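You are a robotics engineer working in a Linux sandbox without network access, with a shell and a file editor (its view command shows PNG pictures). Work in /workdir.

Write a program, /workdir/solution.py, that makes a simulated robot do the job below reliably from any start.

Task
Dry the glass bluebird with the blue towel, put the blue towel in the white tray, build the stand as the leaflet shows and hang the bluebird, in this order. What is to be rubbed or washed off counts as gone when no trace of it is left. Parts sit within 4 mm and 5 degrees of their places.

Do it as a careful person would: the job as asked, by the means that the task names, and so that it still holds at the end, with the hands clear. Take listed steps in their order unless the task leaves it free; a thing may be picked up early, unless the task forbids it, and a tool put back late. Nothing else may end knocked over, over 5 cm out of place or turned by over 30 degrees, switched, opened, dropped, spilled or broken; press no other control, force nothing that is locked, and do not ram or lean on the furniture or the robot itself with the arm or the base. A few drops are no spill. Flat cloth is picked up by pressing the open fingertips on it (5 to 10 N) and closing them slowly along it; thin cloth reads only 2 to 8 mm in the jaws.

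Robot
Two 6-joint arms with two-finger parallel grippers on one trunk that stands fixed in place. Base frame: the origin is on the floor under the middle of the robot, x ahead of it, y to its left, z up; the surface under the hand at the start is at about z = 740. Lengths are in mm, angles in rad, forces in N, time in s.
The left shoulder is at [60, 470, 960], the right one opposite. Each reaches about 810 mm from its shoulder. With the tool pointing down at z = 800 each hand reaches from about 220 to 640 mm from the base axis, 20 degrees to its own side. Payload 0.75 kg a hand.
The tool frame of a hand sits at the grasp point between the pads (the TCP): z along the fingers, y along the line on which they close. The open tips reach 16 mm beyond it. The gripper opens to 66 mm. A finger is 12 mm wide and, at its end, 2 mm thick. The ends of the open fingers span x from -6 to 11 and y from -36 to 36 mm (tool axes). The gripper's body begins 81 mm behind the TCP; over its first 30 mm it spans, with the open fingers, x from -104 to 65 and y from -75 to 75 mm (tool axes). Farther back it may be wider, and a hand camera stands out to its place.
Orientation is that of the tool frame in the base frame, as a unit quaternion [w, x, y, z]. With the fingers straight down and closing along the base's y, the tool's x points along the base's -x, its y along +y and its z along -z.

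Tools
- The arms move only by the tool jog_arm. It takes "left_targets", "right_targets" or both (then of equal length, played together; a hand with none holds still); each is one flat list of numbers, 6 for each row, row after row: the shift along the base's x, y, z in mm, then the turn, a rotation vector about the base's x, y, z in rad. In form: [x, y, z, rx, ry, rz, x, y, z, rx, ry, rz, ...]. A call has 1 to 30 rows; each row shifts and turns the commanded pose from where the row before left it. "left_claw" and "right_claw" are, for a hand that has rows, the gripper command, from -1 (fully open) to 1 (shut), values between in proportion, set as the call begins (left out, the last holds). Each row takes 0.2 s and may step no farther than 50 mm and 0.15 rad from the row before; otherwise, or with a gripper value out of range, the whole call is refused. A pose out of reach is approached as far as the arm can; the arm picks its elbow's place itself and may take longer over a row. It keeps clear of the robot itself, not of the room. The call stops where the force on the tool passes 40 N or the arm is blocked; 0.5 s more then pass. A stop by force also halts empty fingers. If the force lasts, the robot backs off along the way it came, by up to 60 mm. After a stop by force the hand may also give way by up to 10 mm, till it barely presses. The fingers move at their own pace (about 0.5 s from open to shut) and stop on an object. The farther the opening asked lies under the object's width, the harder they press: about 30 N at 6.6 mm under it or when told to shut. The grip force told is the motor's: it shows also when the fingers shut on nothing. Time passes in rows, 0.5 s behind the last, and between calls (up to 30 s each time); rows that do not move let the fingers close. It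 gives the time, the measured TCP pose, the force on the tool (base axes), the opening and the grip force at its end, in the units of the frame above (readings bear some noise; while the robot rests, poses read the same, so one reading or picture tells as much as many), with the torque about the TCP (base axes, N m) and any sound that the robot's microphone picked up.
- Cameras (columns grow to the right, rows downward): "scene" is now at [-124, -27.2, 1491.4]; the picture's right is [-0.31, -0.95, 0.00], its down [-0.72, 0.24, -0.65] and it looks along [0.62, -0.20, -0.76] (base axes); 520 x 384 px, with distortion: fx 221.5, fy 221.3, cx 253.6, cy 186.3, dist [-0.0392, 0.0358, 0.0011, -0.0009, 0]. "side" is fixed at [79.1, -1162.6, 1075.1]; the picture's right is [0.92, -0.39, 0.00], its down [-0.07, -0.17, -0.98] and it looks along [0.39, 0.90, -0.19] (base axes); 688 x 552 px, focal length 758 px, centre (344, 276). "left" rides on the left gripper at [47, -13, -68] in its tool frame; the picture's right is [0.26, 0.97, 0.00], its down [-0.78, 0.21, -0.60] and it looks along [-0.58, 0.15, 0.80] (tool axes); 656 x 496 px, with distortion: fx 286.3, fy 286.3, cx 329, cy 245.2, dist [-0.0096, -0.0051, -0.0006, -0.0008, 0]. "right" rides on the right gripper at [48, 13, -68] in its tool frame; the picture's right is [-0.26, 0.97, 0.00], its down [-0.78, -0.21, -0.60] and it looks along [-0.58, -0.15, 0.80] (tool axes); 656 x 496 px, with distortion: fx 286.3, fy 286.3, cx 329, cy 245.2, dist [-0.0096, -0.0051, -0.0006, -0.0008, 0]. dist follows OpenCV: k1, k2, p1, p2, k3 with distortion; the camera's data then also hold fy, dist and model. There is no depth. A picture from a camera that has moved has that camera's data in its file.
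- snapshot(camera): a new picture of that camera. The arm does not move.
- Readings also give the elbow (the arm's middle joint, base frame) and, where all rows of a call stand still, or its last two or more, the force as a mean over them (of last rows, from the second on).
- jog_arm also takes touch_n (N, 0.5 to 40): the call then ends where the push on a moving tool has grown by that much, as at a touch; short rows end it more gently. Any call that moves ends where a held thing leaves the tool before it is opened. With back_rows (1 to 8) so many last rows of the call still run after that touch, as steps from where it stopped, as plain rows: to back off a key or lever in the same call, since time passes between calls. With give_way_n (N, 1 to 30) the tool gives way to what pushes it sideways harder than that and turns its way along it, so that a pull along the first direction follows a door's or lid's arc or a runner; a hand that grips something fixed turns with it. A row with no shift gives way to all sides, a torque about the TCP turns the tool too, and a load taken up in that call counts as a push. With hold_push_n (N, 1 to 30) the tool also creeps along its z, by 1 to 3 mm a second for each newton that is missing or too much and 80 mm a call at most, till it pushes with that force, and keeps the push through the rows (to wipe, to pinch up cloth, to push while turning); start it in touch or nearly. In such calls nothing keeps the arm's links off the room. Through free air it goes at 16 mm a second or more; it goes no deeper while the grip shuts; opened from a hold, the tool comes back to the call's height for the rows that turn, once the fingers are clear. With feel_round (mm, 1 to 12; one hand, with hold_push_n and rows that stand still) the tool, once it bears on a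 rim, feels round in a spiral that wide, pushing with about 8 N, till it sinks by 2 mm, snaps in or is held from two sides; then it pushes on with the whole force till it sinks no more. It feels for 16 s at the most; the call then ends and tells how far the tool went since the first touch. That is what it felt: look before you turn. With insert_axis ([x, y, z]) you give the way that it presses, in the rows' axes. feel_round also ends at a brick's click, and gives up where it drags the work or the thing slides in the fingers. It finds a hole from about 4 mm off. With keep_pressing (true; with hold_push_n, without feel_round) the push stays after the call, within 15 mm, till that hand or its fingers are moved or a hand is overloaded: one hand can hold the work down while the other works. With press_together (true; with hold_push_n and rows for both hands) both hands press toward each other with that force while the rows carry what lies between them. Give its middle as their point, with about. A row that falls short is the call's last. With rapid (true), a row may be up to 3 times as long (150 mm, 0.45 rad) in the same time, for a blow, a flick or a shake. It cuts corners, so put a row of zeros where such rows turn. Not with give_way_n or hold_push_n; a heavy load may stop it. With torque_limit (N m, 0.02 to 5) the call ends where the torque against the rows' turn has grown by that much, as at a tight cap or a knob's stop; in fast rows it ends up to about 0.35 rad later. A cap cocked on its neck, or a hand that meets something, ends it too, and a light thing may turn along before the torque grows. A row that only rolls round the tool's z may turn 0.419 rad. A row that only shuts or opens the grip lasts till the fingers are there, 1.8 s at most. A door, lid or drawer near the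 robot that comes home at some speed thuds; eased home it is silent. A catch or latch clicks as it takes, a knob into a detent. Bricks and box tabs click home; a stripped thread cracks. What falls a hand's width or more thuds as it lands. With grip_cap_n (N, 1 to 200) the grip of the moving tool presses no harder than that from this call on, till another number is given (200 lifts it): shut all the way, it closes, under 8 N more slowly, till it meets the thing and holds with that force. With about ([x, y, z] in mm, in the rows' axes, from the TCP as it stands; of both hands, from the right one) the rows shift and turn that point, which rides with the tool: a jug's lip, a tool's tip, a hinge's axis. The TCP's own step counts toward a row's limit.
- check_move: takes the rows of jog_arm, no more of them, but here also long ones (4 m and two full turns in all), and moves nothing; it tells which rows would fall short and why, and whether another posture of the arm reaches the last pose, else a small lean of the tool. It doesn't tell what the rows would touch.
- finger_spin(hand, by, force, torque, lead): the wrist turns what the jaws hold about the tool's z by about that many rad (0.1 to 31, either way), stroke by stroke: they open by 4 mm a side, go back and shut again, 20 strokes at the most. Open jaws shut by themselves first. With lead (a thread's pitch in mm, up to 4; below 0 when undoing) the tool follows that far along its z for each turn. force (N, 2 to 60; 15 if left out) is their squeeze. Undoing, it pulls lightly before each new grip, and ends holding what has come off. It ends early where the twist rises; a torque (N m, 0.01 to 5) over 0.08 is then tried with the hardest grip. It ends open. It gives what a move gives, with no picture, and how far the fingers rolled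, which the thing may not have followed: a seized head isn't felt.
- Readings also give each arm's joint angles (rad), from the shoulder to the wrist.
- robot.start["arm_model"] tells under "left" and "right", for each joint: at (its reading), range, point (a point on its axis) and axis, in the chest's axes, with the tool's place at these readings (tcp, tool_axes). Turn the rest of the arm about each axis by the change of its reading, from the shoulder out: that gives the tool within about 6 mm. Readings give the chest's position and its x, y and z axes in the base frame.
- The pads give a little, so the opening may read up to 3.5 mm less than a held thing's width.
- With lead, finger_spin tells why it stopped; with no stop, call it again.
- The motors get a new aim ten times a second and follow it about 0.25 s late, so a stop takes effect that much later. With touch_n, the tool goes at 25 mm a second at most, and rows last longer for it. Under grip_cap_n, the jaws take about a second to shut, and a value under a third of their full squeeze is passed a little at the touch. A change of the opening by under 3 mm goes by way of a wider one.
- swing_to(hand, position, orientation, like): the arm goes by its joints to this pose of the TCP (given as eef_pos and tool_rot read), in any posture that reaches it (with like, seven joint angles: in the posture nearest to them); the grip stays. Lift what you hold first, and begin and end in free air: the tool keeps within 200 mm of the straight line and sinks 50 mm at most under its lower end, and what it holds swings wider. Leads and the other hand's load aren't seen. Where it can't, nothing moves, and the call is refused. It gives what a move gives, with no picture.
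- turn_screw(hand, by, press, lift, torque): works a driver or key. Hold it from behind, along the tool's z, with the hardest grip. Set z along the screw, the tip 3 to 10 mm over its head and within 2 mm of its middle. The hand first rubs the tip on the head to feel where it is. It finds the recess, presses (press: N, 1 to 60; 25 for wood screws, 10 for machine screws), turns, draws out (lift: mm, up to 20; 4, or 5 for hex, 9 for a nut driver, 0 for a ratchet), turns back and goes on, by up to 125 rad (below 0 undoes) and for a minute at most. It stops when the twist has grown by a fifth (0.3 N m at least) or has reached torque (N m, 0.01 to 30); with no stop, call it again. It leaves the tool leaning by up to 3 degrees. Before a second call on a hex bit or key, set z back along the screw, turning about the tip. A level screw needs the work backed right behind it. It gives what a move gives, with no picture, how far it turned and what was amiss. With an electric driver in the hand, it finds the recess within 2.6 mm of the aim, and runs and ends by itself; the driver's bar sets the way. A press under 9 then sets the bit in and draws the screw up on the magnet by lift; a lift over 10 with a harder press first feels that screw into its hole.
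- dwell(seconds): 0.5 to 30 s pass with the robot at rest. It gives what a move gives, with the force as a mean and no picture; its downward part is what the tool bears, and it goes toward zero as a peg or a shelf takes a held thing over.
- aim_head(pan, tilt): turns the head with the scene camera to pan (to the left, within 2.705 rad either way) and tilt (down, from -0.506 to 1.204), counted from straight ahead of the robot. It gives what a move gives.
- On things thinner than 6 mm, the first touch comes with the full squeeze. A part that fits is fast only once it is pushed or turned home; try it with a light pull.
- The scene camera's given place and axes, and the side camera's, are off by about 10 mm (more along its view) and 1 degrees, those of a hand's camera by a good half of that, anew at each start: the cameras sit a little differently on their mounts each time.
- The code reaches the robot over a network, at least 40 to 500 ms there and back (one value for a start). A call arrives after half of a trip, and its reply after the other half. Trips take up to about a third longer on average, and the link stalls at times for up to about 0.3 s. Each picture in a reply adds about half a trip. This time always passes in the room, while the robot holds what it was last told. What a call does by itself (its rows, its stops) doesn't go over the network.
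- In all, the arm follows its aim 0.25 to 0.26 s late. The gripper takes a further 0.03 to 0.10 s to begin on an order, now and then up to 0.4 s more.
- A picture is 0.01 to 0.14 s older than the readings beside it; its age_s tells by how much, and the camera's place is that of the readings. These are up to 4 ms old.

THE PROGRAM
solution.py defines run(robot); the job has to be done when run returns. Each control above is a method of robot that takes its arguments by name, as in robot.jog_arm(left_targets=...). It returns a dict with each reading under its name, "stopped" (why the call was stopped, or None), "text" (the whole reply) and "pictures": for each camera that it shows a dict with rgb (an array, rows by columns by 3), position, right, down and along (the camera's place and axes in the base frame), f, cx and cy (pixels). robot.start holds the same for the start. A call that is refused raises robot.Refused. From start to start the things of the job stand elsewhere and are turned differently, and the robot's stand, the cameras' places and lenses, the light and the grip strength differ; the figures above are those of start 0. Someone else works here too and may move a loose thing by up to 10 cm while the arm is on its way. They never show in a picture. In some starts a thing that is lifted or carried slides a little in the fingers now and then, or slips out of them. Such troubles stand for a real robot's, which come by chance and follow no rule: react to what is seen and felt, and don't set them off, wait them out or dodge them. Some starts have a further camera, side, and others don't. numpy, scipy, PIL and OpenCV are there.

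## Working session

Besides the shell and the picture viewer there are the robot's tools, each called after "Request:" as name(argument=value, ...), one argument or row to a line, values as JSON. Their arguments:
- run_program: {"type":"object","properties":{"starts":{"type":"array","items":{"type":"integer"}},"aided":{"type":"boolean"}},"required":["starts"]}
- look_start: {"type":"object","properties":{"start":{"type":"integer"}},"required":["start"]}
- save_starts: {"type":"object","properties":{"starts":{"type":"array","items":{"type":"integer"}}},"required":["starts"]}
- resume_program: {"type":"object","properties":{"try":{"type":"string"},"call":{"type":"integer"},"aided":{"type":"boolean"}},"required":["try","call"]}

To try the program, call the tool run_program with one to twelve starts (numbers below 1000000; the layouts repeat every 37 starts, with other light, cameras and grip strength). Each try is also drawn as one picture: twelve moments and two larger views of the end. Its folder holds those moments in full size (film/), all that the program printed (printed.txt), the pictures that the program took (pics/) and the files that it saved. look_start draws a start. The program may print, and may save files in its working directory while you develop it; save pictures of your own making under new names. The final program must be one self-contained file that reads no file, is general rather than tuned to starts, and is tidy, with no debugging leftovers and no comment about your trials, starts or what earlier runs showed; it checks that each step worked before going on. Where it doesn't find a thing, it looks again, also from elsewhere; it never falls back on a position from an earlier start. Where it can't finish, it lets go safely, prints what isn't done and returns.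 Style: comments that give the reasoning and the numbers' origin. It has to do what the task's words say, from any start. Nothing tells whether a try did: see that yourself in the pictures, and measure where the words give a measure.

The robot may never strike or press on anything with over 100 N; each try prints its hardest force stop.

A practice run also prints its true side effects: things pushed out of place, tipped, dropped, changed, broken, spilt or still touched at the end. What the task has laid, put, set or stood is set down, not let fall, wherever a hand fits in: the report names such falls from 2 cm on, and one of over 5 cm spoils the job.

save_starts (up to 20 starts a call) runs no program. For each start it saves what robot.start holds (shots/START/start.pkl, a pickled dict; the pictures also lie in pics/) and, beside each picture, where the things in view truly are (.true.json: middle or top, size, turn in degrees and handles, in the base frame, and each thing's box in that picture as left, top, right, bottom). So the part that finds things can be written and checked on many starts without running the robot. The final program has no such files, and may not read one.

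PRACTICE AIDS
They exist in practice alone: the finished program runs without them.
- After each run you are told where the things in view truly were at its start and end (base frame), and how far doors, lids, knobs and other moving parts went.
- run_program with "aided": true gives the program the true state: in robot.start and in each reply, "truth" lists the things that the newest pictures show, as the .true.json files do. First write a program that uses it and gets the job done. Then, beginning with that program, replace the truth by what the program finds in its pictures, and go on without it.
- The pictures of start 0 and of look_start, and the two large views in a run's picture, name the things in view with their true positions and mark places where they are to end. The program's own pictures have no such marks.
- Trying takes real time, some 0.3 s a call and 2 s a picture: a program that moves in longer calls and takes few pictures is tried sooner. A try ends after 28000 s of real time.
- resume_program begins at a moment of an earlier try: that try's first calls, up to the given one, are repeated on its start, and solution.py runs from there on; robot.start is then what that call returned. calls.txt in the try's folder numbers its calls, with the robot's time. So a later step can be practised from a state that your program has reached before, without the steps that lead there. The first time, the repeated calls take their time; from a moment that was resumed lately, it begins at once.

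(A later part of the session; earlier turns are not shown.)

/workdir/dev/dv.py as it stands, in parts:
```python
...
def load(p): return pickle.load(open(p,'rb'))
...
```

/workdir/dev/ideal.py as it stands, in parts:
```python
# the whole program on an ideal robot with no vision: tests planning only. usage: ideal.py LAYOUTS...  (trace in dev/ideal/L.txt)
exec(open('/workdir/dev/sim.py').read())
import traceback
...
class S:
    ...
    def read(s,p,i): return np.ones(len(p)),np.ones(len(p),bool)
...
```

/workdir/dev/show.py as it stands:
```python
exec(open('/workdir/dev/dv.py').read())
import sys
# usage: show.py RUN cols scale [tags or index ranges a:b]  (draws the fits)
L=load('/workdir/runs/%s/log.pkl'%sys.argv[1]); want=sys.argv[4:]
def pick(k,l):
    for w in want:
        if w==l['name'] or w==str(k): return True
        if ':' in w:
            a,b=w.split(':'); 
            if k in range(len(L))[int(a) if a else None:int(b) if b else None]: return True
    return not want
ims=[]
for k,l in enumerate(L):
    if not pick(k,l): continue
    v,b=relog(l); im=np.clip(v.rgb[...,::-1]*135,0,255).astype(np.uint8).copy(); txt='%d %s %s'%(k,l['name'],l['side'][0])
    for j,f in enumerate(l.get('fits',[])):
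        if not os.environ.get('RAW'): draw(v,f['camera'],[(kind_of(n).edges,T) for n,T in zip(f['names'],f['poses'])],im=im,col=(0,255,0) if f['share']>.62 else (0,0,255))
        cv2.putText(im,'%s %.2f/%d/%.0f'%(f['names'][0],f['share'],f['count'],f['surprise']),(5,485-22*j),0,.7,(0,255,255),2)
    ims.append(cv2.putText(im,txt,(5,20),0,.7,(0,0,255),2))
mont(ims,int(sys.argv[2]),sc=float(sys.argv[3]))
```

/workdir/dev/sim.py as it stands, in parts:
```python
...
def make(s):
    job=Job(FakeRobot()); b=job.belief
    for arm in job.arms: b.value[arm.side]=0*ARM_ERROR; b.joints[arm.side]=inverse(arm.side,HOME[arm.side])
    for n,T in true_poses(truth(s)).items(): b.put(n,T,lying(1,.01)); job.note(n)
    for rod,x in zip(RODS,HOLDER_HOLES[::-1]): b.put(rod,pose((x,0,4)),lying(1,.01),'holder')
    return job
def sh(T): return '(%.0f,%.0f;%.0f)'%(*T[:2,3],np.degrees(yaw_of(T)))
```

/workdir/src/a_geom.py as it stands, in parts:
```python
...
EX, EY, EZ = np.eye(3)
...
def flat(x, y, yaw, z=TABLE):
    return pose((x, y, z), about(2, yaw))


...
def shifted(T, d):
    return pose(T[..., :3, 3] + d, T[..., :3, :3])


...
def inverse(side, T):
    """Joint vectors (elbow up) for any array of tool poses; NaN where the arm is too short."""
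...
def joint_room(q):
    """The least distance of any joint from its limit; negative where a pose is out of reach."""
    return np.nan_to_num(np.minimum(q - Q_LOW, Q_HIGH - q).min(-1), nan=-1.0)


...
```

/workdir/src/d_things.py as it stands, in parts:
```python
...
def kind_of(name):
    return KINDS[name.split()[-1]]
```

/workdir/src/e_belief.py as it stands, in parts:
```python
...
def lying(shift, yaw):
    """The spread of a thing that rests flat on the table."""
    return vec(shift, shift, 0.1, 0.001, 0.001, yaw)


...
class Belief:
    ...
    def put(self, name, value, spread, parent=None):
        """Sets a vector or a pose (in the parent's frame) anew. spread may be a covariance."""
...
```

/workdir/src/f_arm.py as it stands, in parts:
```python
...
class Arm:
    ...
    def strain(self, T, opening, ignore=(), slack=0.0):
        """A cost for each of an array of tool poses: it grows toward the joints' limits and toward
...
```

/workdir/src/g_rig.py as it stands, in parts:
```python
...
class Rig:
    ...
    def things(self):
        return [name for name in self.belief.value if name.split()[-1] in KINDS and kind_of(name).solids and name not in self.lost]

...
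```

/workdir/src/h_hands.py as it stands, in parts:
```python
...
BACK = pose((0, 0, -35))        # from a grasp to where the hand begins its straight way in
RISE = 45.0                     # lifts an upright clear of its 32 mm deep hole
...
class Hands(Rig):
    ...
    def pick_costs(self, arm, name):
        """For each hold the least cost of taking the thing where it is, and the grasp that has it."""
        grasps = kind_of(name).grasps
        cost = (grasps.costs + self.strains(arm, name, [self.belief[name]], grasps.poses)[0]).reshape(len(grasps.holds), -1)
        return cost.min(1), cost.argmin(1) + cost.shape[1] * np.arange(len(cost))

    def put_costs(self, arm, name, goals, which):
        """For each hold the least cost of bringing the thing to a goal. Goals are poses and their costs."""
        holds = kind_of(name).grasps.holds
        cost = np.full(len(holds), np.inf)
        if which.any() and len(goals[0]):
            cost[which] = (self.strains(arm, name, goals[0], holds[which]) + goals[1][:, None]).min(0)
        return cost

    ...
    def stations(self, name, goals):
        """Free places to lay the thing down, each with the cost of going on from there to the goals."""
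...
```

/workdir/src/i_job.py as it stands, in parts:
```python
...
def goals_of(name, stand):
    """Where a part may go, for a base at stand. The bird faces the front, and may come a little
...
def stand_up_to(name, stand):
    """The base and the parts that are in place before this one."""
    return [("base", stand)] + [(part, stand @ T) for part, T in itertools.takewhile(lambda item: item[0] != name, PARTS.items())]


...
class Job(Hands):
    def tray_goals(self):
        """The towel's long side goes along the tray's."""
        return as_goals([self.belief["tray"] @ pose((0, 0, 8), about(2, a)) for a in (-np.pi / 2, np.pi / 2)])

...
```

```bash
cd /workdir && python3 dev/show.py 016_start49 3 0.8 65 67 68 && cp dev/m.png dev/m1.png && python3 dev/show.py 016_start38 3 0.8 73 75 76 37 38 39 && python3 -c "
import cv2,numpy as np
cv2.imwrite('dev/m.png',np.vstack([cv2.imread('dev/m1.png'),cv2.imread('dev/m.png')]))"; python3 - <<'E'
import pickle
C=pickle.load(open('/workdir/runs/016_start38/calls.pkl','rb'))
for c in C:
    if c['look']==76: print(c['tag'],len(c['args'].get('right_targets',[]))//6,c['args'].get('right_claw'),c['reply']['text'][:400].replace('\n',' | '),'\n')
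E
```

```text
take 3 None clock: 591.1 | left_eef_pos: [295.8, 410.8, 1051.2] | left_tool_rot: [-0.002, -0.003, 0.999, 0.033] | left_wrist_force: [4.3, -1.0, 1.4] | left_wrist_torque: [-0.09, -0.1, 0.04] | left_finger_gap: 65.8 | left_grasp_force: 0.1 | left_joint angles: [0.297, -0.368, 0.0, 1.976, -0.061, 1.559, 0.304] | left_elbow: [9.6, 483.2, 1261.8] | right_eef_pos: [409.6, -73.4, 776.2] | right_tool_rot: [-0.129, 0.984, -0.111, 0.052] |  

take 3 None clock: 592.3 | left_eef_pos: [295.8, 410.9, 1051.2] | left_tool_rot: [-0.002, -0.003, 0.999, 0.033] | left_wrist_force: [4.0, -1.5, 0.6] | left_wrist_torque: [-0.09, -0.07, 0.02] | left_finger_gap: 65.8 | left_grasp_force: 0.0 | left_joint angles: [0.297, -0.368, 0.0, 1.976, -0.061, 1.559, 0.304] | left_elbow: [9.6, 483.2, 1261.8] | right_eef_pos: [409.7, -73.3, 777.5] | right_tool_rot: [-0.126, 0.984, -0.115, 0.05] |  

take 3 None clock: 593.6 | left_eef_pos: [295.7, 410.9, 1051.2] | left_tool_rot: [-0.002, -0.003, 0.999, 0.033] | left_wrist_force: [3.8, -1.9, 0.7] | left_wrist_torque: [-0.05, -0.11, 0.02] | left_finger_gap: 65.8 | left_grasp_force: 0.0 | left_joint angles: [0.295, -0.368, 0.0, 1.976, -0.061, 1.559, 0.304] | left_elbow: [9.6, 483.2, 1261.8] | right_eef_pos: [411.6, -71.2, 778.6] | right_tool_rot: [-0.132, 0.984, -0.109, 0.054] 

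take 1 1.0 clock: 594.6 | left_eef_pos: [295.7, 410.9, 1051.2] | left_tool_rot: [-0.002, -0.003, 0.999, 0.033] | left_wrist_force: [4.0, -0.5, 0.1] | left_mean force: [3.53, -1.33, 0.21] | left_wrist_torque: [-0.1, -0.06, 0.0] | left_finger_gap: 65.8 | left_grasp_force: 0.1 | left_joint angles: [0.295, -0.368, 0.0, 1.976, -0.061, 1.559, 0.304] | left_elbow: [9.6, 483.2, 1261.8] | right_eef_pos: [412.0, -70.8, 778.8] | right_tool_ 

take 5 None clock: 596.2 | left_eef_pos: [295.6, 411.0, 1051.2] | left_tool_rot: [-0.002, -0.003, 0.999, 0.033] | left_wrist_force: [1.8, -1.3, 0.3] | left_wrist_torque: [-0.09, -0.06, -0.02] | left_finger_gap: 65.8 | left_grasp_force: 0.1 | left_joint angles: [0.295, -0.368, 0.0, 1.976, -0.063, 1.559, 0.304] | left_elbow: [9.6, 483.2, 1261.8] | right_eef_pos: [411.9, -70.7, 786.8] | right_tool_rot: [-0.131, 0.984, -0.109, 0.054 

take 6 None clock: 598.0 | left_eef_pos: [295.5, 411.0, 1051.2] | left_tool_rot: [-0.002, -0.003, 0.999, 0.033] | left_wrist_force: [2.0, -1.3, 0.6] | left_wrist_torque: [-0.03, -0.08, -0.02] | left_finger_gap: 65.8 | left_grasp_force: 0.0 | left_joint angles: [0.295, -0.37, 0.0, 1.976, -0.063, 1.559, 0.304] | left_elbow: [9.6, 483.2, 1261.8] | right_eef_pos: [412.6, -70.3, 822.9] | right_tool_rot: [-0.132, 0.984, -0.108, 0.054] 

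recover 1 0.5757575757575757 clock: 599.0 | left_eef_pos: [295.5, 411.1, 1051.2] | left_tool_rot: [-0.002, -0.003, 0.999, 0.033] | left_wrist_force: [3.3, -0.1, 0.3] | left_mean force: [3.17, -0.94, -0.09] | left_wrist_torque: [-0.07, -0.07, 0.0] | left_finger_gap: 65.8 | left_grasp_force: 0.1 | left_joint angles: [0.295, -0.37, 0.0, 1.976, -0.063, 1.559, 0.304] | left_elbow: [9.6, 483.2, 1261.8] | right_eef_pos: [413.0, -69.2, 825.0] | right_tool 

recover 3 None clock: 600.2 | left_eef_pos: [295.5, 411.1, 1051.2] | left_tool_rot: [-0.002, -0.003, 0.999, 0.033] | left_wrist_force: [2.9, -0.6, -0.7] | left_wrist_torque: [-0.05, -0.05, 0.01] | left_finger_gap: 65.8 | left_grasp_force: 0.1 | left_joint angles: [0.295, -0.37, 0.0, 1.976, -0.063, 1.559, 0.304] | left_elbow: [10.0, 483.4, 1258.1] | right_eef_pos: [412.3, -70.0, 825.3] | right_tool_rot: [-0.134, 0.984, -0.108, 0.053 

locate 1 -1.0 clock: 601.4 | left_eef_pos: [295.5, 411.4, 1051.0] | left_tool_rot: [-0.002, -0.003, 0.999, 0.033] | left_wrist_force: [2.6, -1.0, 0.0] | left_mean force: [2.84, -1.12, 0.33] | left_wrist_torque: [-0.03, -0.04, 0.0] | left_finger_gap: 65.8 | left_grasp_force: 0.1 | left_joint angles: [0.295, -0.37, 0.0, 1.976, -0.063, 1.559, 0.304] | left_elbow: [10.0, 483.4, 1258.1] | right_eef_pos: [412.6, -69.5, 825.4] | right_tool 

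locate 30 None clock: 608.1 | left_eef_pos: [295.4, 411.6, 1051.2] | left_tool_rot: [-0.002, -0.003, 0.999, 0.033] | left_wrist_force: [1.4, -0.5, 0.1] | left_wrist_torque: [-0.03, 0.0, 0.04] | left_finger_gap: 65.8 | left_grasp_force: 0.1 | left_joint angles: [0.295, -0.37, 0.0, 1.977, -0.063, 1.559, 0.304] | left_elbow: [10.0, 483.4, 1258.1] | right_eef_pos: [431.7, -244.7, 1044.5] | right_tool_rot: [-0.037, 0.181, 0.919, 0.349] |  

locate 8 None clock: 610.3 | left_eef_pos: [295.3, 411.6, 1051.2] | left_tool_rot: [-0.002, -0.003, 0.999, 0.033] | left_wrist_force: [1.4, -0.9, -0.2] | left_wrist_torque: [-0.03, -0.06, 0.02] | left_finger_gap: 65.8 | left_grasp_force: 0.0 | left_joint angles: [0.295, -0.37, 0.0, 1.977, -0.063, 1.559, 0.304] | left_elbow: [10.0, 483.4, 1258.1] | right_eef_pos: [416.5, -272.6, 1092.5] | right_tool_rot: [-0.154, 0.445, 0.794, 0.38 
```

View /workdir/dev/m.png

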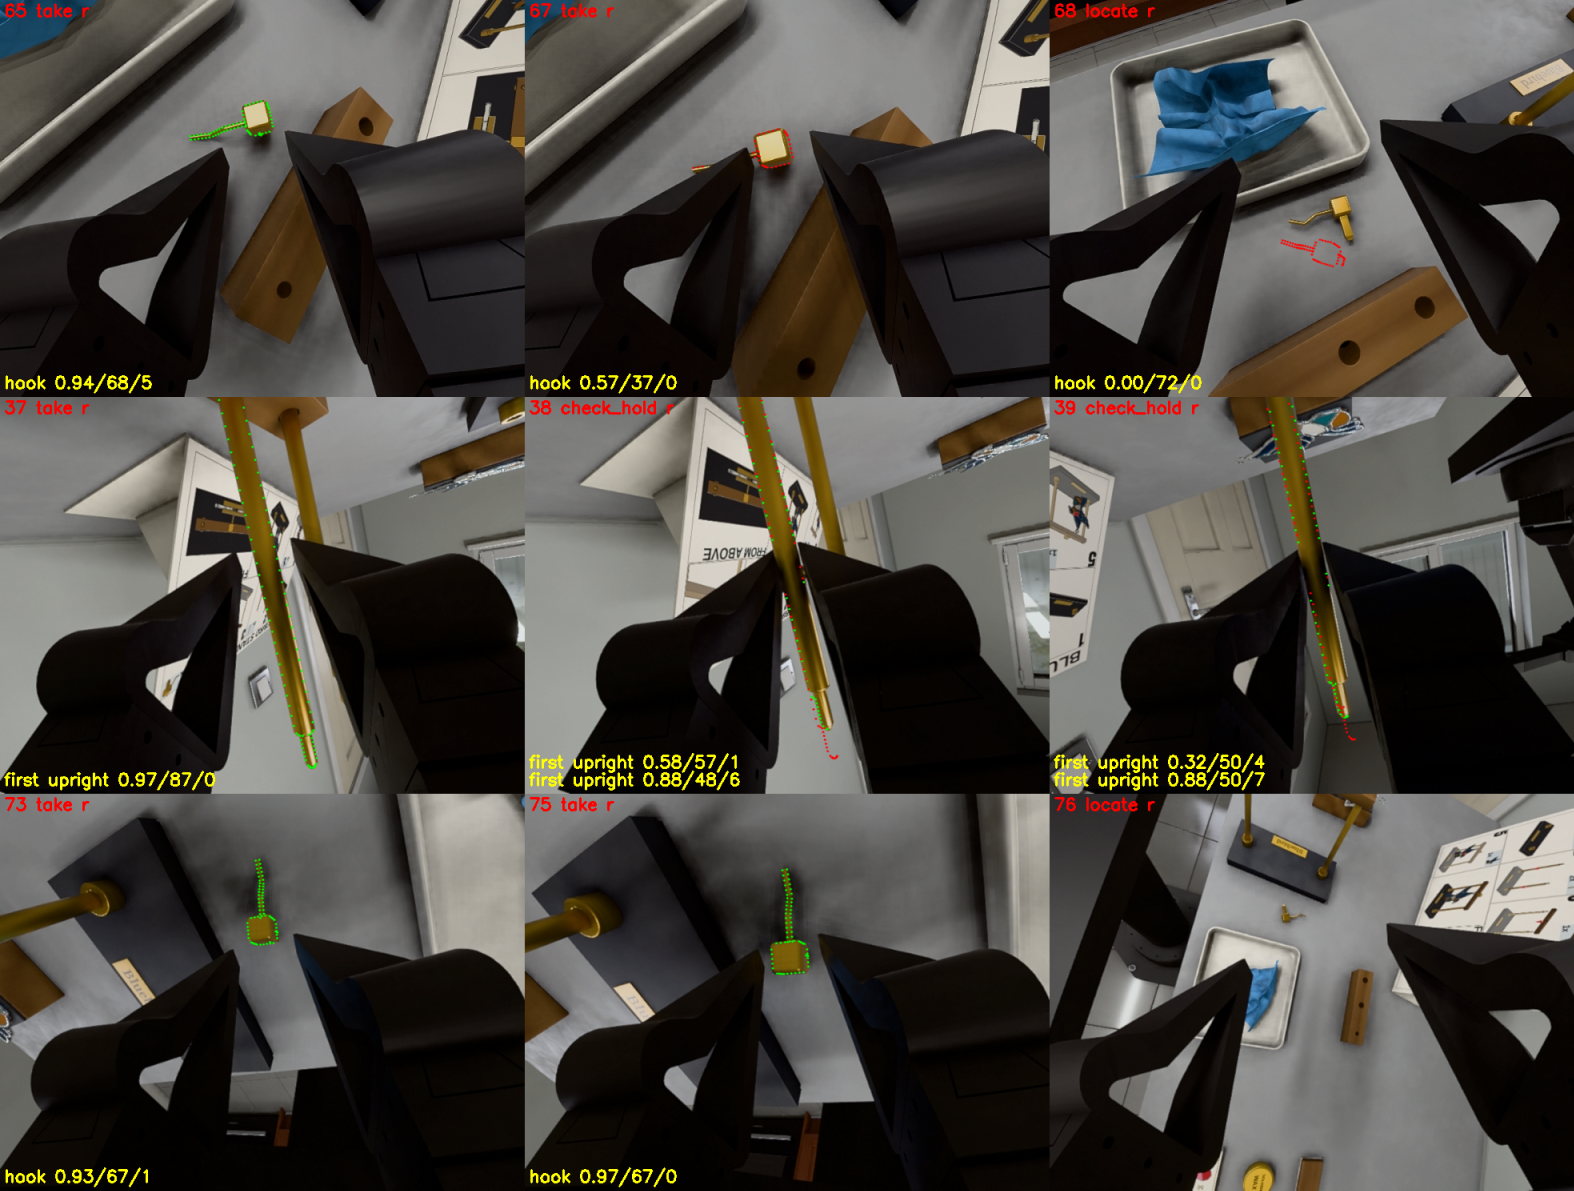

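```bash
cd /workdir && cat > dev/calls.py <<'E'
import pickle,sys,numpy as np
np.set_printoptions(precision=1,suppress=True,linewidth=170)
C=pickle.load(open('/workdir/runs/%s/calls.pkl'%sys.argv[1],'rb')); t0,t1=map(float,sys.argv[2:4])
for k,c in enumerate(C):
    r=c['reply']
    if t0<=r['clock']<=t1:
        h='left' if 'left_targets' in c['args'] else 'right'
        extra=[l for l in r['text'].split('\n') if not l.startswith(('left_','right_','clock','chest','head'))]
        print(k,r['clock'],c['tag'],h[0],len(c['args'].get(h+'_targets',[]))//6,c['args'].get(h+'_claw',''),'tool',c['tool'][h][:3,3],'F',r[h+'_wrist_force'],'gap',r[h+'_finger_gap'],r[h+'_grasp_force'],r['stopped'] or '',*extra)
E
python3 dev/calls.py 016_start38 588 601; python3 dev/calls.py 016_start49 450 463; sed -n '/place_base/,$p' runs/016_start54/trace.txt | cut -c1-150 | grep -v "fit .* 0\.[789].*d0\.[0-9]/0\.[0-9]$" | grep -v "line miss" | head -70
```

```text
199 589.8 take r 5  tool [410.4 -80.6 776.2] F [-5.0, -6.1, 3.3] gap 28.1 0.1  right joints allow a turn about the tool's z of: [5.236, -0.873]
200 591.1 take r 3  tool [409.9 -81.2 773. ] F [-0.1, -1.5, 4.0] gap 28.1 0.1  right joints allow a turn about the tool's z of: [5.236, -0.873]
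201 592.3 take r 3  tool [410.1 -81.2 774.3] F [-3.7, -3.4, -2.0] gap 28.1 0.0  right joints allow a turn about the tool's z of: [5.236, -0.873]
202 593.6 take r 3  tool [411.9 -79.  775.3] F [0.6, 0.8, -0.8] gap 28.1 0.0  right joints allow a turn about the tool's z of: [5.236, -0.873]
203 594.6 take r 1 1.0 tool [412.3 -78.6 775.4] F [1.6, 2.3, -0.5] gap 13.2 20.9  right joints allow a turn about the tool's z of: [5.236, -0.873]
204 596.2 take r 5  tool [412.4 -78.6 783.4] F [-0.4, 1.2, -8.1] gap 13.1 21.2  right joints allow a turn about the tool's z of: [5.236, -0.873]
205 598.0 take r 6  tool [413.7 -78.3 819.5] F [1.5, 1.8, -7.5] gap 0.0 17.2  right joints allow a turn about the tool's z of: [5.236, -0.873]
206 599.0 recover r 1 0.5757575757575757 tool [414.1 -77.2 821.5] F [7.5, 8.5, -5.3] gap 14.0 0.1  right joints allow a turn about the tool's z of: [5.236, -0.873]
207 600.2 recover r 3  tool [413.4 -78.  821.8] F [-0.6, -0.3, -4.4] gap 14.0 0.0  right joints allow a turn about the tool's z of: [5.236, -0.873]
158 451.5 take r 23  tool [ 505.2 -298.1  793.4] F [12.7, 0.6, -7.8] gap 28.1 0.0  right joints allow a turn about the tool's z of: [2.793, -3.142]
159 453.2 take r 5  tool [ 501.5 -281.9  780.6] F [2.1, -0.7, 3.8] gap 28.1 0.0  right joints allow a turn about the tool's z of: [2.793, -3.142]
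160 454.8 take r 4  tool [ 502.1 -273.   775.5] F [-8.0, -1.0, 4.7] gap 28.1 0.0  right joints allow a turn about the tool's z of: [2.793, -3.142]
161 456.1 take r 3  tool [ 502.4 -272.9  774.9] F [3.3, 0.0, 2.2] gap 28.1 0.0  right joints allow a turn about the tool's z of: [2.793, -3.142]
162 457.3 take r 3  tool [ 499.6 -273.9  771.9] F [7.3, 0.6, -2.9] gap 28.1 0.2  right joints allow a turn about the tool's z of: [2.793, -3.142]
163 458.5 take r 3  tool [ 499.6 -273.8  771.8] F [-5.0, -0.9, -0.7] gap 28.1 0.1  right joints allow a turn about the tool's z of: [2.793, -3.142]
164 459.5 take r 1 1.0 tool [ 500.5 -273.6  772.4] F [-7.3, -0.4, -0.3] gap 0.0 15.9  right joints allow a turn about the tool's z of: [2.793, -3.142]
165 460.4 recover r 1 0.5757575757575757 tool [ 500.9 -273.1  773.1] F [1.2, 0.1, -0.7] gap 13.8 0.2  right joints allow a turn about the tool's z of: [2.793, -3.142]
166 462.6 recover r 8  tool [ 503.7 -297.9  791. ] F [1.7, 1.4, -7.5] gap 13.8 0.1  right joints allow a turn about the tool's z of: [2.793, -3.142]
  239  24 place_base
  239  24   locate base
  244  25     fit base 1.00/206/3 d0.3/0.0
  244  25   plan_base . inf -> <11.61,.,.> 6s
  244  25   plan_base . 3.61 . -> . 0s
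  244  25   drag 1 .
  244  25     take R base 356
  260  27       NOFIT base 0.91/126/1 d0.1/0.0
  260  27       NOFIT base 0.92/126/0 d1.9/1.0
  271  28     recover
  271  28       let_go R (394,-102,740;171) .
  274  28   locate base
  281  29     fit base 1.00/206/0 d2.9/0.4
  281  29   plan_base . 6.78 -> . 4s
  281  29   plan_base . -0.22 . -> . 0s
  281  29 mount first upright
  281  29   locate first upright
  292  30     NOFIT first upright 0.38/82/1 d0.3/0.3
  297  31     fit first upright 0.65/174/3 d0.3/0.3
  297  31   choose first upright <1.08,R,182> at [  3.   -1.7 116. ] way [-0.8  0.4 -0.5] close [-0.5 -0.9  0. ] slant 0.00
  297  31   take R first upright 182
  310  34     fit first upright 0.66/73/0 d0.0/0.0
  320  34     check_hold R
  320  35       fit first upright 0.90/62/1 d4.0/2.9
  320  35   best_goal R <.,.> -> <(471,-115,744;-160),0.47> 0s
  320  35   insert R . 30.00 . 140
  328  35     check_hold R
  328  36       fit first upright 0.92/64/1 d1.8/0.1
  331  36     line_up R . 140
  336  37       fit first upright 0.71/38/1 d1.5/0.1
  340  38       fit first upright 0.71/59/7 d2.2/1.1
  351  40       fit first upright 0.84/117/10 d1.1/0.3
  365  43   let_go R (-76,0,4;0) . base
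  368  43   confirm first upright
  373  44     fit first upright 0.52/82/0 d0.0/0.3
  373  44     fit first upright 0.51/82/0 d0.0/0.0
  373  44 mount second upright
  373  44   locate second upright
  384  45     NOFIT second upright 0.24/82/0 d0.2/0.1
  390  46     fit second upright 0.57/174/0 d0.1/0.1
  390  46   choose second upright <1.10,R,183> at [  6.   -3.5 110. ] way [-0.8  0.4 -0.5] close [0.5 0.9 0. ] slant 0.00
  390  46   take R second upright 183
  397  47     fit second upright 0.67/55/1 d0.1/0.1
  400  48     fit second upright 0.58/55/0 d0.0/0.0
  402  49     fit second upright 0.52/54/0 d0.0/0.0
  412  49     check_hold R
  412  50       NOFIT second upright 0.34/50/2 d8.9/3.8
  412  50   best_goal R <.,.> -> <(319,-90,744;-55),0.46> 0s
  412  50   insert R . 30.00 . 140
  417  50     check_hold R
  417  51       NOFIT second upright 0.41/83/3 d8.8/1.9
  420  51     line_up R . 140
  426  52       fit second upright 0.93/82/0 d2.5/0.6
  436  53       fit second upright 0.98/50/1 d1.1/0.4
  440  55     fit second upright 0.67/54/1 d0.1/0.0
  445  55   let_go R (76,0,4;0) . base
  449  55   confirm second upright
  453  56     fit second upright 0.60/92/0 d0.0/0.2
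  453  56     fit second upright 0.60/92/0 d0.0/0.0
  453  56 mount bar
  453  56   locate bar
  459  57   choose bar <1.32,R,3770> at [-3.5  0.  11.5] way [ 0.  0. -1.] close [ 0. -1.  0.] slant 0.00
  459  57   take R bar 3770
  469  58     fit bar 1.00/94/4 d0.3/0.0
  472  59     fit bar 1.00/94/1 d0.1/0.0
  483  60     check_hold R
  483  61       fit bar 1.00/85/1 d1.2/0.6
  483  61   best_goal R <.,.> -> <(394,-103,939;-10),0.46> 0s
  483  61   insert R . 19.50 . 140
  488  61     check_hold R
```

```bash
cd /workdir && for l in 2 7 18 23; do echo "== $l"; grep -v "locate\|check_hold\|watch\|line_up\|confirm\|let_go\|insert" dev/ideal/$l.txt | sed -n '/place_base/,$p' | cut -c1-160 | head -42; done; grep -h "brass hook" -o -E -e "brass hook middle[^;]*" runs/015_start44/*.txt | head -3
```

```text
== 2
  122   0 place_base
  127   0   plan_base . inf -> <24.07,.,.> 4s
  127   0   drag 1 .
  127   0     take R base 373
  142   0     recover
  149   0   plan_base . 17.62 -> . 3s
  149   0 mount first upright
  154   0   choose first upright <1.06,R,182> at [  3.   -1.7 116. ] way [-0.8  0.4 -0.5] close [-0.5 -0.9  0. ] slant 0.00
  154   0   take R first upright 182
  171   0   best_goal R <.,.> -> <(449,-100,744;-147),0.45> 0s
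  200   0 mount second upright
  210   0   choose second upright <1.17,R,182> at [  3.   -1.7 116. ] way [-0.8  0.4 -0.5] close [-0.5 -0.9  0. ] slant 0.00
  210   0   take R second upright 182
  229   0   best_goal R <.,.> -> <(301,-68,744;-42),0.54> 0s
  259   0 mount bar
  265   0   choose bar <5.34,R,2418> at [ 7.7 -3.9  9.2] way [-0.4  0.2 -0.9] close [0.4 0.9 0.1] slant 0.42
  265   0   take R bar 2418
  279   0   best_goal R <.,.> -> <(375,-84,938;168),0.45> 0s
  321   0 mount hook
  328   0   stations hook <.,.> -> <.,.> 1s
  328   0   TROUBLE no hand can get a fitting hold of the hook
  328   0 recover
  328   0 mount hook
  332   0   stations hook <.,.> -> <.,.> 1s
  332   0   TROUBLE no hand can get a fitting hold of the hook
  332   0 recover
  332   0 mount hook
  336   0   stations hook <.,.> -> <.,.> 1s
  336   0   TROUBLE no hand can get a fitting hold of the hook
  336   0 recover
  336   0 mount hook
  340   0   stations hook <.,.> -> <.,.> 1s
  340   0   TROUBLE no hand can get a fitting hold of the hook
  340   0 recover
  340   0 mount hook
  343   0   stations hook <.,.> -> <.,.> 0s
  343   0   TROUBLE no hand can get a fitting hold of the hook
  343   0 recover
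  343   0 withdraw
== 7
  143   0 place_base
  148   0   plan_base . 25.12 -> <20.64,.,.> 7s
  148   0   plan_base . 12.64 . -> . 6s
  148   0   drag 1 .
  148   0     take R base 245
  173   0     recover
  181   0   plan_base . 15.95 -> . 7s
  181   0   plan_base . 8.95 . -> . 6s
  181   0 mount first upright
  186   0   choose first upright <1.25,R,182> at [  3.   -1.7 116. ] way [-0.8  0.4 -0.5] close [-0.5 -0.9  0. ] slant 0.00
  186   0   take R first upright 182
  204   0   best_goal R <.,.> -> <(485,17,744;-131),0.57> 0s
  235   0 mount second upright
  250   0   choose second upright <1.09,R,92> at [ -0.9  -3.3 116. ] way [ 0.2  0.8 -0.5] close [-1.   0.3  0. ] slant 0.00
  250   0   take R second upright 92
  267   0   best_goal R <.,.> -> <(385,-96,744;-71),0.45> 0s
  296   0 mount bar
  306   0   choose bar <1.84,R,2378> at [ 1.7  0.  12.5] way [-0.4  0.  -0.9] close [ 0. -1.  0.] slant 0.00
  306   0   take R bar 2378
  321   0   best_goal R <.,.> -> <(435,-39,938;-131),0.57> 0s
  352   0 mount hook
  358   0   stations hook <.,.> -> <.,.> 1s
  358   0   TROUBLE no hand can get a fitting hold of the hook
  358   0 recover
  358   0 mount hook
  362   0   stations hook <.,.> -> <.,.> 2s
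  362   0   TROUBLE no hand can get a fitting hold of the hook
  362   0 recover
  362   0 mount hook
  367   0   stations hook <.,.> -> <.,.> 1s
  367   0   TROUBLE no hand can get a fitting hold of the hook
  367   0 recover
  367   0 mount hook
  371   0   stations hook <.,.> -> <.,.> 2s
  371   0   TROUBLE no hand can get a fitting hold of the hook
  371   0 recover
  371   0 mount hook
  376   0   stations hook <.,.> -> <.,.> 1s
  376   0   TROUBLE no hand can get a fitting hold of the hook
  376   0 recover
  376   0 withdraw
== 18
  151   0 place_base
  156   0   plan_base . inf -> <23.31,.,.> 7s
  156   0   plan_base . 15.31 . -> . 4s
  156   0   drag 1 .
  156   0     take R base 276
  177   0     recover
  190   0   plan_base . 17.29 -> . 4s
  190   0   plan_base . 10.29 . -> . 5s
  190   0 mount first upright
  200   0   choose first upright <1.41,R,182> at [  3.   -1.7 116. ] way [-0.8  0.4 -0.5] close [-0.5 -0.9  0. ] slant 0.00
  200   0   take R first upright 182
  219   0   best_goal R <.,.> -> <(481,61,744;-126),0.66> 0s
  247   0 mount second upright
  256   0   choose second upright <1.14,R,182> at [  3.   -1.7 116. ] way [-0.8  0.4 -0.5] close [-0.5 -0.9  0. ] slant 0.00
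  256   0   take R second upright 182
  275   0   best_goal R <.,.> -> <(343,-1,744;-51),0.47> 0s
  304   0 mount bar
  304   0   set_aside hook (412,30,740;-156)
  304   0     stations hook <.,.> -> <.,.> 3s
  314   0     stations hook <.,.> -> <.,.> 2s
  314   0     TROUBLE no hand can get a fitting hold of the hook
  314   0 recover
  314   0 mount bar
  314   0   set_aside hook (412,30,740;-156)
  314   0     stations hook <.,.> -> <.,.> 2s
  318   0     stations hook <.,.> -> <.,.> 2s
  318   0     choose hook <18.09,R,3016> at [-18.   -0.   11.6] way [ 1.   0.  -0.1] close [0. 1. 0.] slant 0.00
  318   0     take R hook 3016
  334   0     best_goal R <.,.> -> <(554,13,757;1),inf> 0s
  334   0     put_by R <.,.>
  334   0       stations hook <.,.> -> <.,.> 2s
  334   0       best_goal R <.,.> -> <(535,-14,754;-131),inf> 0s
  334   0       TROUBLE there is no free place for the hook
  334   0 recover
  336   0 mount bar
  342   0   choose bar <2.16,R,2407> at [8.1 0.  9.7] way [-0.4  0.  -0.9] close [0. 1. 0.] slant 0.00
  342   0   take R bar 2407
  358   0   best_goal R <.,.> -> <(412,30,938;-156),0.67> 0s
  404   0 mount hook
  416   0   choose hook <1.33,L,1015> at [ 0.  -1.7 20.4] way [ 0.   0.4 -0.9] close [-1.  0.  0.] slant 0.00
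  416   0   take L hook 1015
  432   0     TROUBLE the hook has been moved
== 23
  145   0 place_base
  157   0   plan_base . inf -> <22.53,.,.> 4s
  157   0   plan_base . 14.53 . -> . 4s
  157   0   drag -1 .
  157   0     take L base 44
  177   0     recover
  185   0   plan_base . 17.09 -> . 3s
  185   0   plan_base . 10.09 . -> . 4s
  185   0 mount first upright
  196   0   choose first upright <2.23,R,184> at [  4.2  -2.4 114.9] way [-0.8  0.5 -0.3] close [-0.5 -0.9  0. ] slant 0.00
  196   0   take R first upright 184
  214   0   best_goal R <.,.> -> <(362,227,744;-74),1.31> 0s
  244   0 mount second upright
  254   0   choose second upright <1.67,R,130> at [  1.3  -4.7 114.9] way [-0.3  0.9 -0.3] close [-1.  -0.3  0. ] slant 0.00
  254   0   take R second upright 130
  274   0   best_goal R <.,.> -> <(471,122,744;-59),0.87> 0s
  304   0 mount bar
  309   0   stations bar <.,.> -> <.,.> 1s
  309   0   TROUBLE no hand can get a fitting hold of the bar
  309   0 recover
  309   0 mount bar
  313   0   stations bar <.,.> -> <.,.> 1s
  313   0   TROUBLE no hand can get a fitting hold of the bar
  313   0 recover
  313   0 mount bar
  318   0   stations bar <.,.> -> <.,.> 1s
  318   0   TROUBLE no hand can get a fitting hold of the bar
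  318   0 recover
  318   0 mount bar
  323   0   stations bar <.,.> -> <.,.> 1s
  323   0   TROUBLE no hand can get a fitting hold of the bar
  323   0 recover
  323   0 mount bar
  327   0   stations bar <.,.> -> <.,.> 1s
  327   0   TROUBLE no hand can get a fitting hold of the bar
  327   0 recover
  327   0 withdrawgrep: brass hook: No such file or directory
```

```bash
cd /workdir && python3 dev/show.py 016_start54 3 0.8 29 43 44 46 48 49 && cp dev/m.png dev/m1.png && python3 dev/show.py 016_start41 3 0.8 47 48 66 && python3 -c "
import cv2,numpy as np
cv2.imwrite('dev/m.png',np.vstack([cv2.imread('dev/m1.png'),cv2.imread('dev/m.png')]))"
```

```text
(no output)
```

View /workdir/dev/m.png

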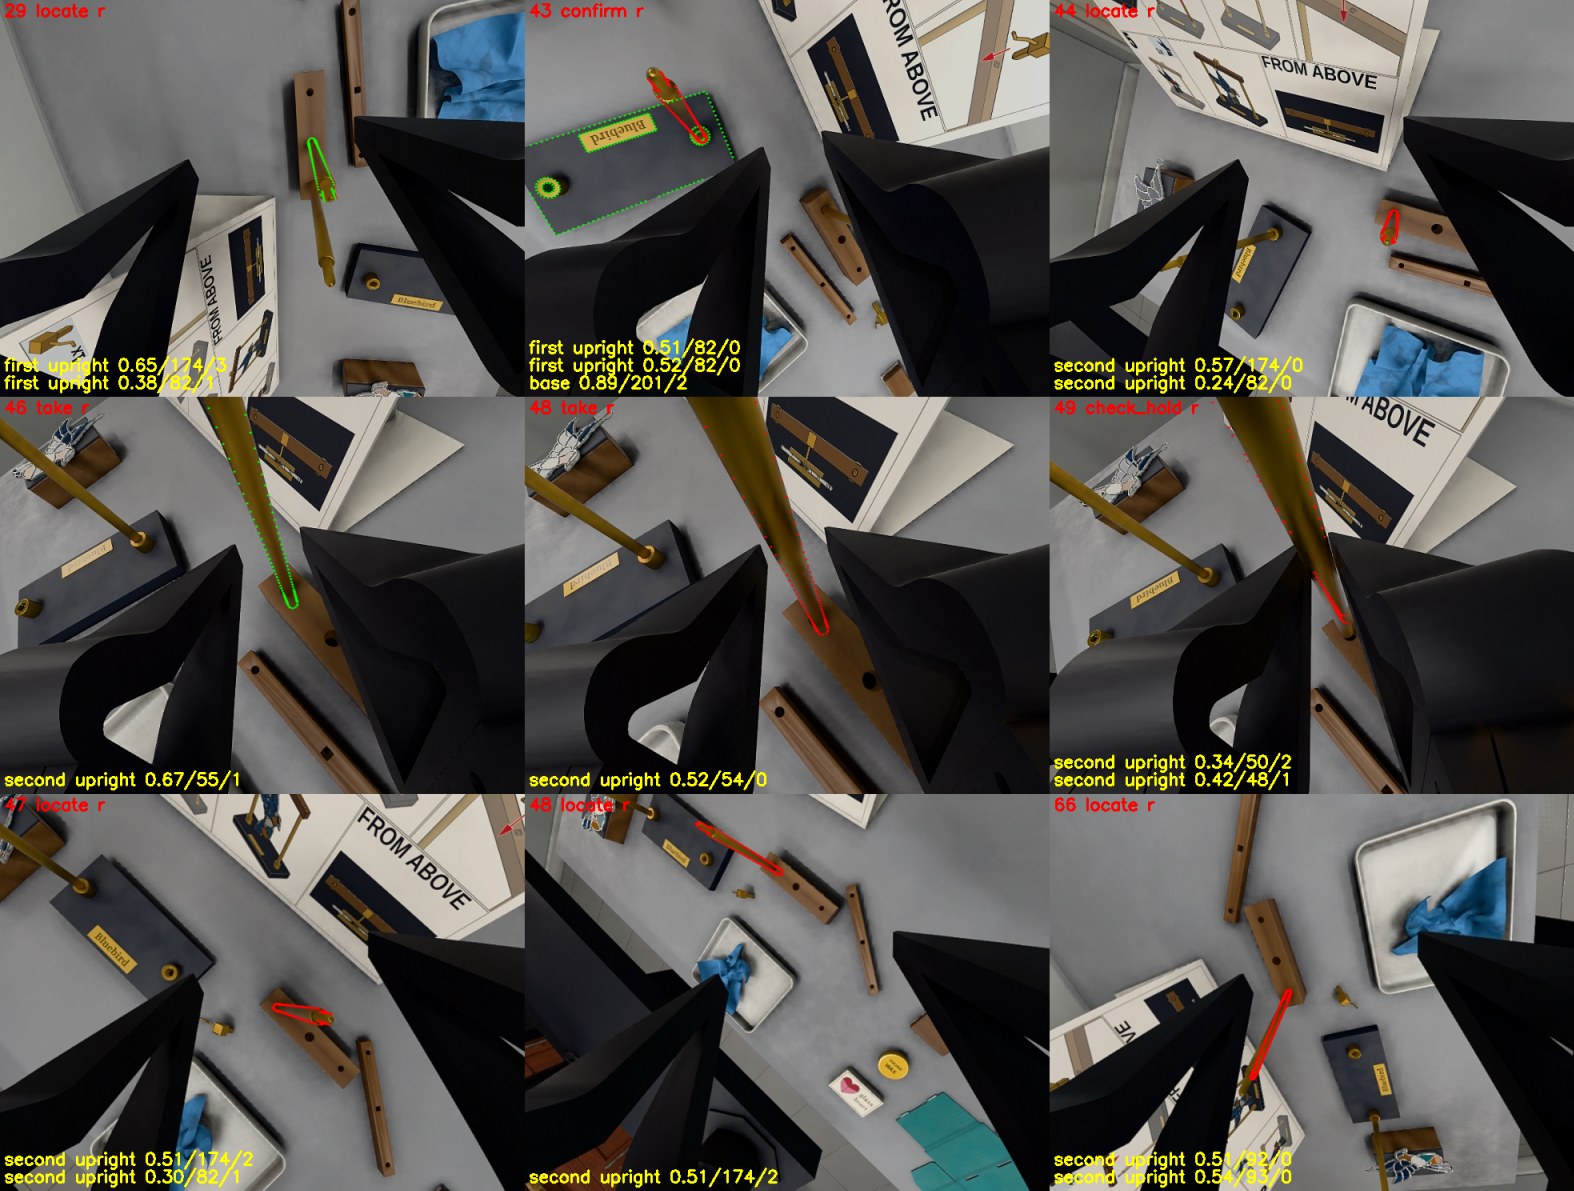

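```bash
cd /workdir && cat > dev/t.py <<'E'
exec(open('/workdir/dev/sim.py').read())
def setup(s,st,upto='hook'):
    job=make(s); b=job.belief; b.put('towel',job.tray_goals()[0][0],lying(1,.01)); b.put('base',flat(st[0],st[1],np.radians(st[2])),lying(1,.01))
    for n,T in stand_up_to(upto,np.eye(4))[1:]: b.put(n,T,lying(1,.01),'base')
    return job,b
for s,st,name in ((2,(375,-84,168),'hook'),(7,(435,-39,-131),'hook'),(23,(417,175,-44),'bar')):
    job,b=setup(s,st,name); print(s,' '.join(n+sh(b[n]) for n in job.things()),job.low,job.high,b[name])
    G=kind_of(name).grasps
    picks={a:job.pick_costs(a,name) for a in job.arms}
    for a,(c,k) in picks.items():
        print(a.side,np.isfinite(c).sum(),[(int(i),round(c[i],1)) for i in np.argsort(c)[:5]])
        T=b[name]@G.poses; q=inverse(a.side,T); ok=joint_room(q)>.03; print(' reach',ok.sum(),' at grasp',np.isfinite(a.strain(T,30,(name,))).sum(),' back',np.isfinite(a.strain(T@BACK,30,(name,))).sum(),' up',np.isfinite(a.strain(shifted(T,RISE*EZ),30,(name,))).sum())
        pc=job.put_costs(a,name,goals_of(name,b['base']),np.ones(len(G.holds),bool)); print(' puts',np.isfinite(pc).sum(),np.flatnonzero(np.isfinite(pc)))
    P,v=job.stations(name,goals_of(name,b['base'])); print('stations',len(P),np.sort(v)[:5])
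E
python3 dev/t.py; python3 - <<'E'
import pickle,numpy as np
np.set_printoptions(precision=2,suppress=True)
for s in (39,44):
    L=pickle.load(open('/workdir/runs/015_start%d/log.pkl'%s,'rb')); print(L[-1]['value'].get('hook'),L[-1]['value'].get('holder')[:3,3],L[-1]['value'].get('leaflet'))
E
```

```text
2 towel(377,-290;174) bird(441,170;-90) block(441,170;-90) tray(377,-290;-96) base(375,-84;168) bar(375,-84;168) hook(773,-336;163) holder(545,-230;-90) leaflet(629,-50;-90) first upright(449,-100;168) second upright(301,-68;168) [ 258.   -495.95] [781.63 223.  ] [[  -0.96    0.29    0.    773.26]
 [   0.29    0.96    0.   -335.79]
 [   0.      0.     -1.    756.  ]
 [   0.      0.      0.      1.  ]]
left 0 [(0, np.float64(inf)), (1, np.float64(inf)), (2, np.float64(inf)), (3, np.float64(inf)), (4, np.float64(inf))]
 reach 0  at grasp 0  back 0  up 0
 puts 15 [36 37 38 39 40 41 42 43 44 45 76 78 80 82 83]
right 0 [(0, np.float64(inf)), (1, np.float64(inf)), (2, np.float64(inf)), (3, np.float64(inf)), (4, np.float64(inf))]
 reach 36  at grasp 0  back 113  up 27
 puts 32 [16 17 18 19 20 21 22 23 24 25 26 27 28 29 30 31 33 76 78 80 82 83 84 85 86 87 88 89 90 91 92 93]
stations 37 [5.6  5.65 5.79 5.83 5.98]
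7 towel(387,-297;-167) bird(491,170;-90) block(491,170;-90) tray(387,-297;-77) base(435,-39;-131) bar(435,-39;-131) holder(595,-230;-90) leaflet(666,-50;-90) hook(638,-357;0) first upright(485,18;-131) second upright(385,-96;-131) [ 284.53 -409.21] [644.7 223. ] [[   1.     0.     0.   638. ]
 [   0.     0.     1.  -357. ]
 [   0.    -1.     0.   746.9]
 [   0.     0.     0.     1. ]]
left 0 [(0, np.float64(inf)), (1, np.float64(inf)), (2, np.float64(inf)), (3, np.float64(inf)), (4, np.float64(inf))]
 reach 0  at grasp 0  back 0  up 0
 puts 11 [34 36 37 38 39 40 41 42 43 44 45]
right 4 [(120, np.float64(4.1)), (121, np.float64(5.9)), (48, np.float64(6.7)), (123, np.float64(8.1)), (4, np.float64(inf))]
 reach 638  at grasp 15  back 105  up 289
 puts 4 [83 85 87 89]
stations 43 [6.38 6.75 6.8  7.18 7.39]
23 towel(385,-97;177) bird(491,320;-90) block(491,320;-90) tray(385,-97;-93) base(417,175;-44) bar(610,-271;167) hook(436,35;-88) holder(595,-80;-90) leaflet(682,100;-90) first upright(363,227;-44) second upright(471,123;-44) [ 297.09 -299.04] [699.49 373.  ] [[  -0.97   -0.22    0.    610.  ]
 [   0.22   -0.97    0.   -271.  ]
 [   0.      0.      1.    748.  ]
 [   0.      0.      0.      1.  ]]
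left 0 [(0, np.float64(inf)), (1, np.float64(inf)), (2, np.float64(inf)), (3, np.float64(inf)), (4, np.float64(inf))]
 reach 0  at grasp 0  back 0  up 0
 puts 168 [ 13  15  20  22  28  30  37  39  44  45  46  47  48  50  52  53  54  55  56  58  60  61  62  63  64  66  68  69  70  71  72  73  74  75  76  77  78  79  80  82  84  85
  86  87  88  90  92  93  94  95  96  97  98  99 100 101 102 103 104 105 106 107 108 109 110 111 112 114 116 117 118 119 120 121 122 123 124 125 126 127 128 129 130 131
 132 133 134 135 136 137 138 139 140 141 142 143 145 147 148 149 150 151 152 153 154 155 156 157 158 159 160 161 162 163 164 165 166 167 169 171 172 173 174 175 177 179
 180 181 182 183 184 185 186 187 188 189 190 191 193 195 196 197 198 199 201 203 204 205 206 207 209 211 212 213 214 215 220 221 222 223 228 230 237 239 245 247 252 254]
right 27 [(107, np.float64(1.2)), (83, np.float64(1.2)), (82, np.float64(1.3)), (106, np.float64(1.3)), (58, np.float64(1.4))]
 reach 1123  at grasp 249  back 587  up 804
 puts 100 [ 28  30  37  39  44  45  46  47  52  53  54  55  60  61  62  63  68  69  70  71  76  77  78  79  84  85  86  87  92  93  94  95 100 101 102 103 108 109 110 111 116 117
 118 119 124 125 126 127 132 133 134 135 140 141 142 143 148 149 150 151 156 157 158 159 164 165 166 167 172 173 174 175 180 181 182 183 188 189 190 191 196 197 198 199
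 204 205 206 207 212 213 214 215 220 221 222 223 228 230 237 239]
stations 2 [6.9  8.86]
[[  -0.96    0.29    0.    773.26]
 [   0.29    0.96    0.   -335.79]
 [   0.      0.     -1.    756.  ]
 [   0.      0.      0.      1.  ]] [ 544.87 -229.    739.93] [[   0.    1.    0.  659.]
 [  -1.    0.    0. -116.]
 [   0.    0.    1.  740.]
 [   0.    0.    0.    1.]]
[[   1.    0.    0.  638.]
 [   0.    1.    0. -357.]
 [   0.    0.    1.  750.]
 [   0.    0.    0.    1.]] [ 595.24 -229.55  739.96] [[  0.   1.   0. 651.]
 [ -1.   0.   0. -59.]
 [  0.   0.   1. 740.]
 [  0.   0.   0.   1.]]
```

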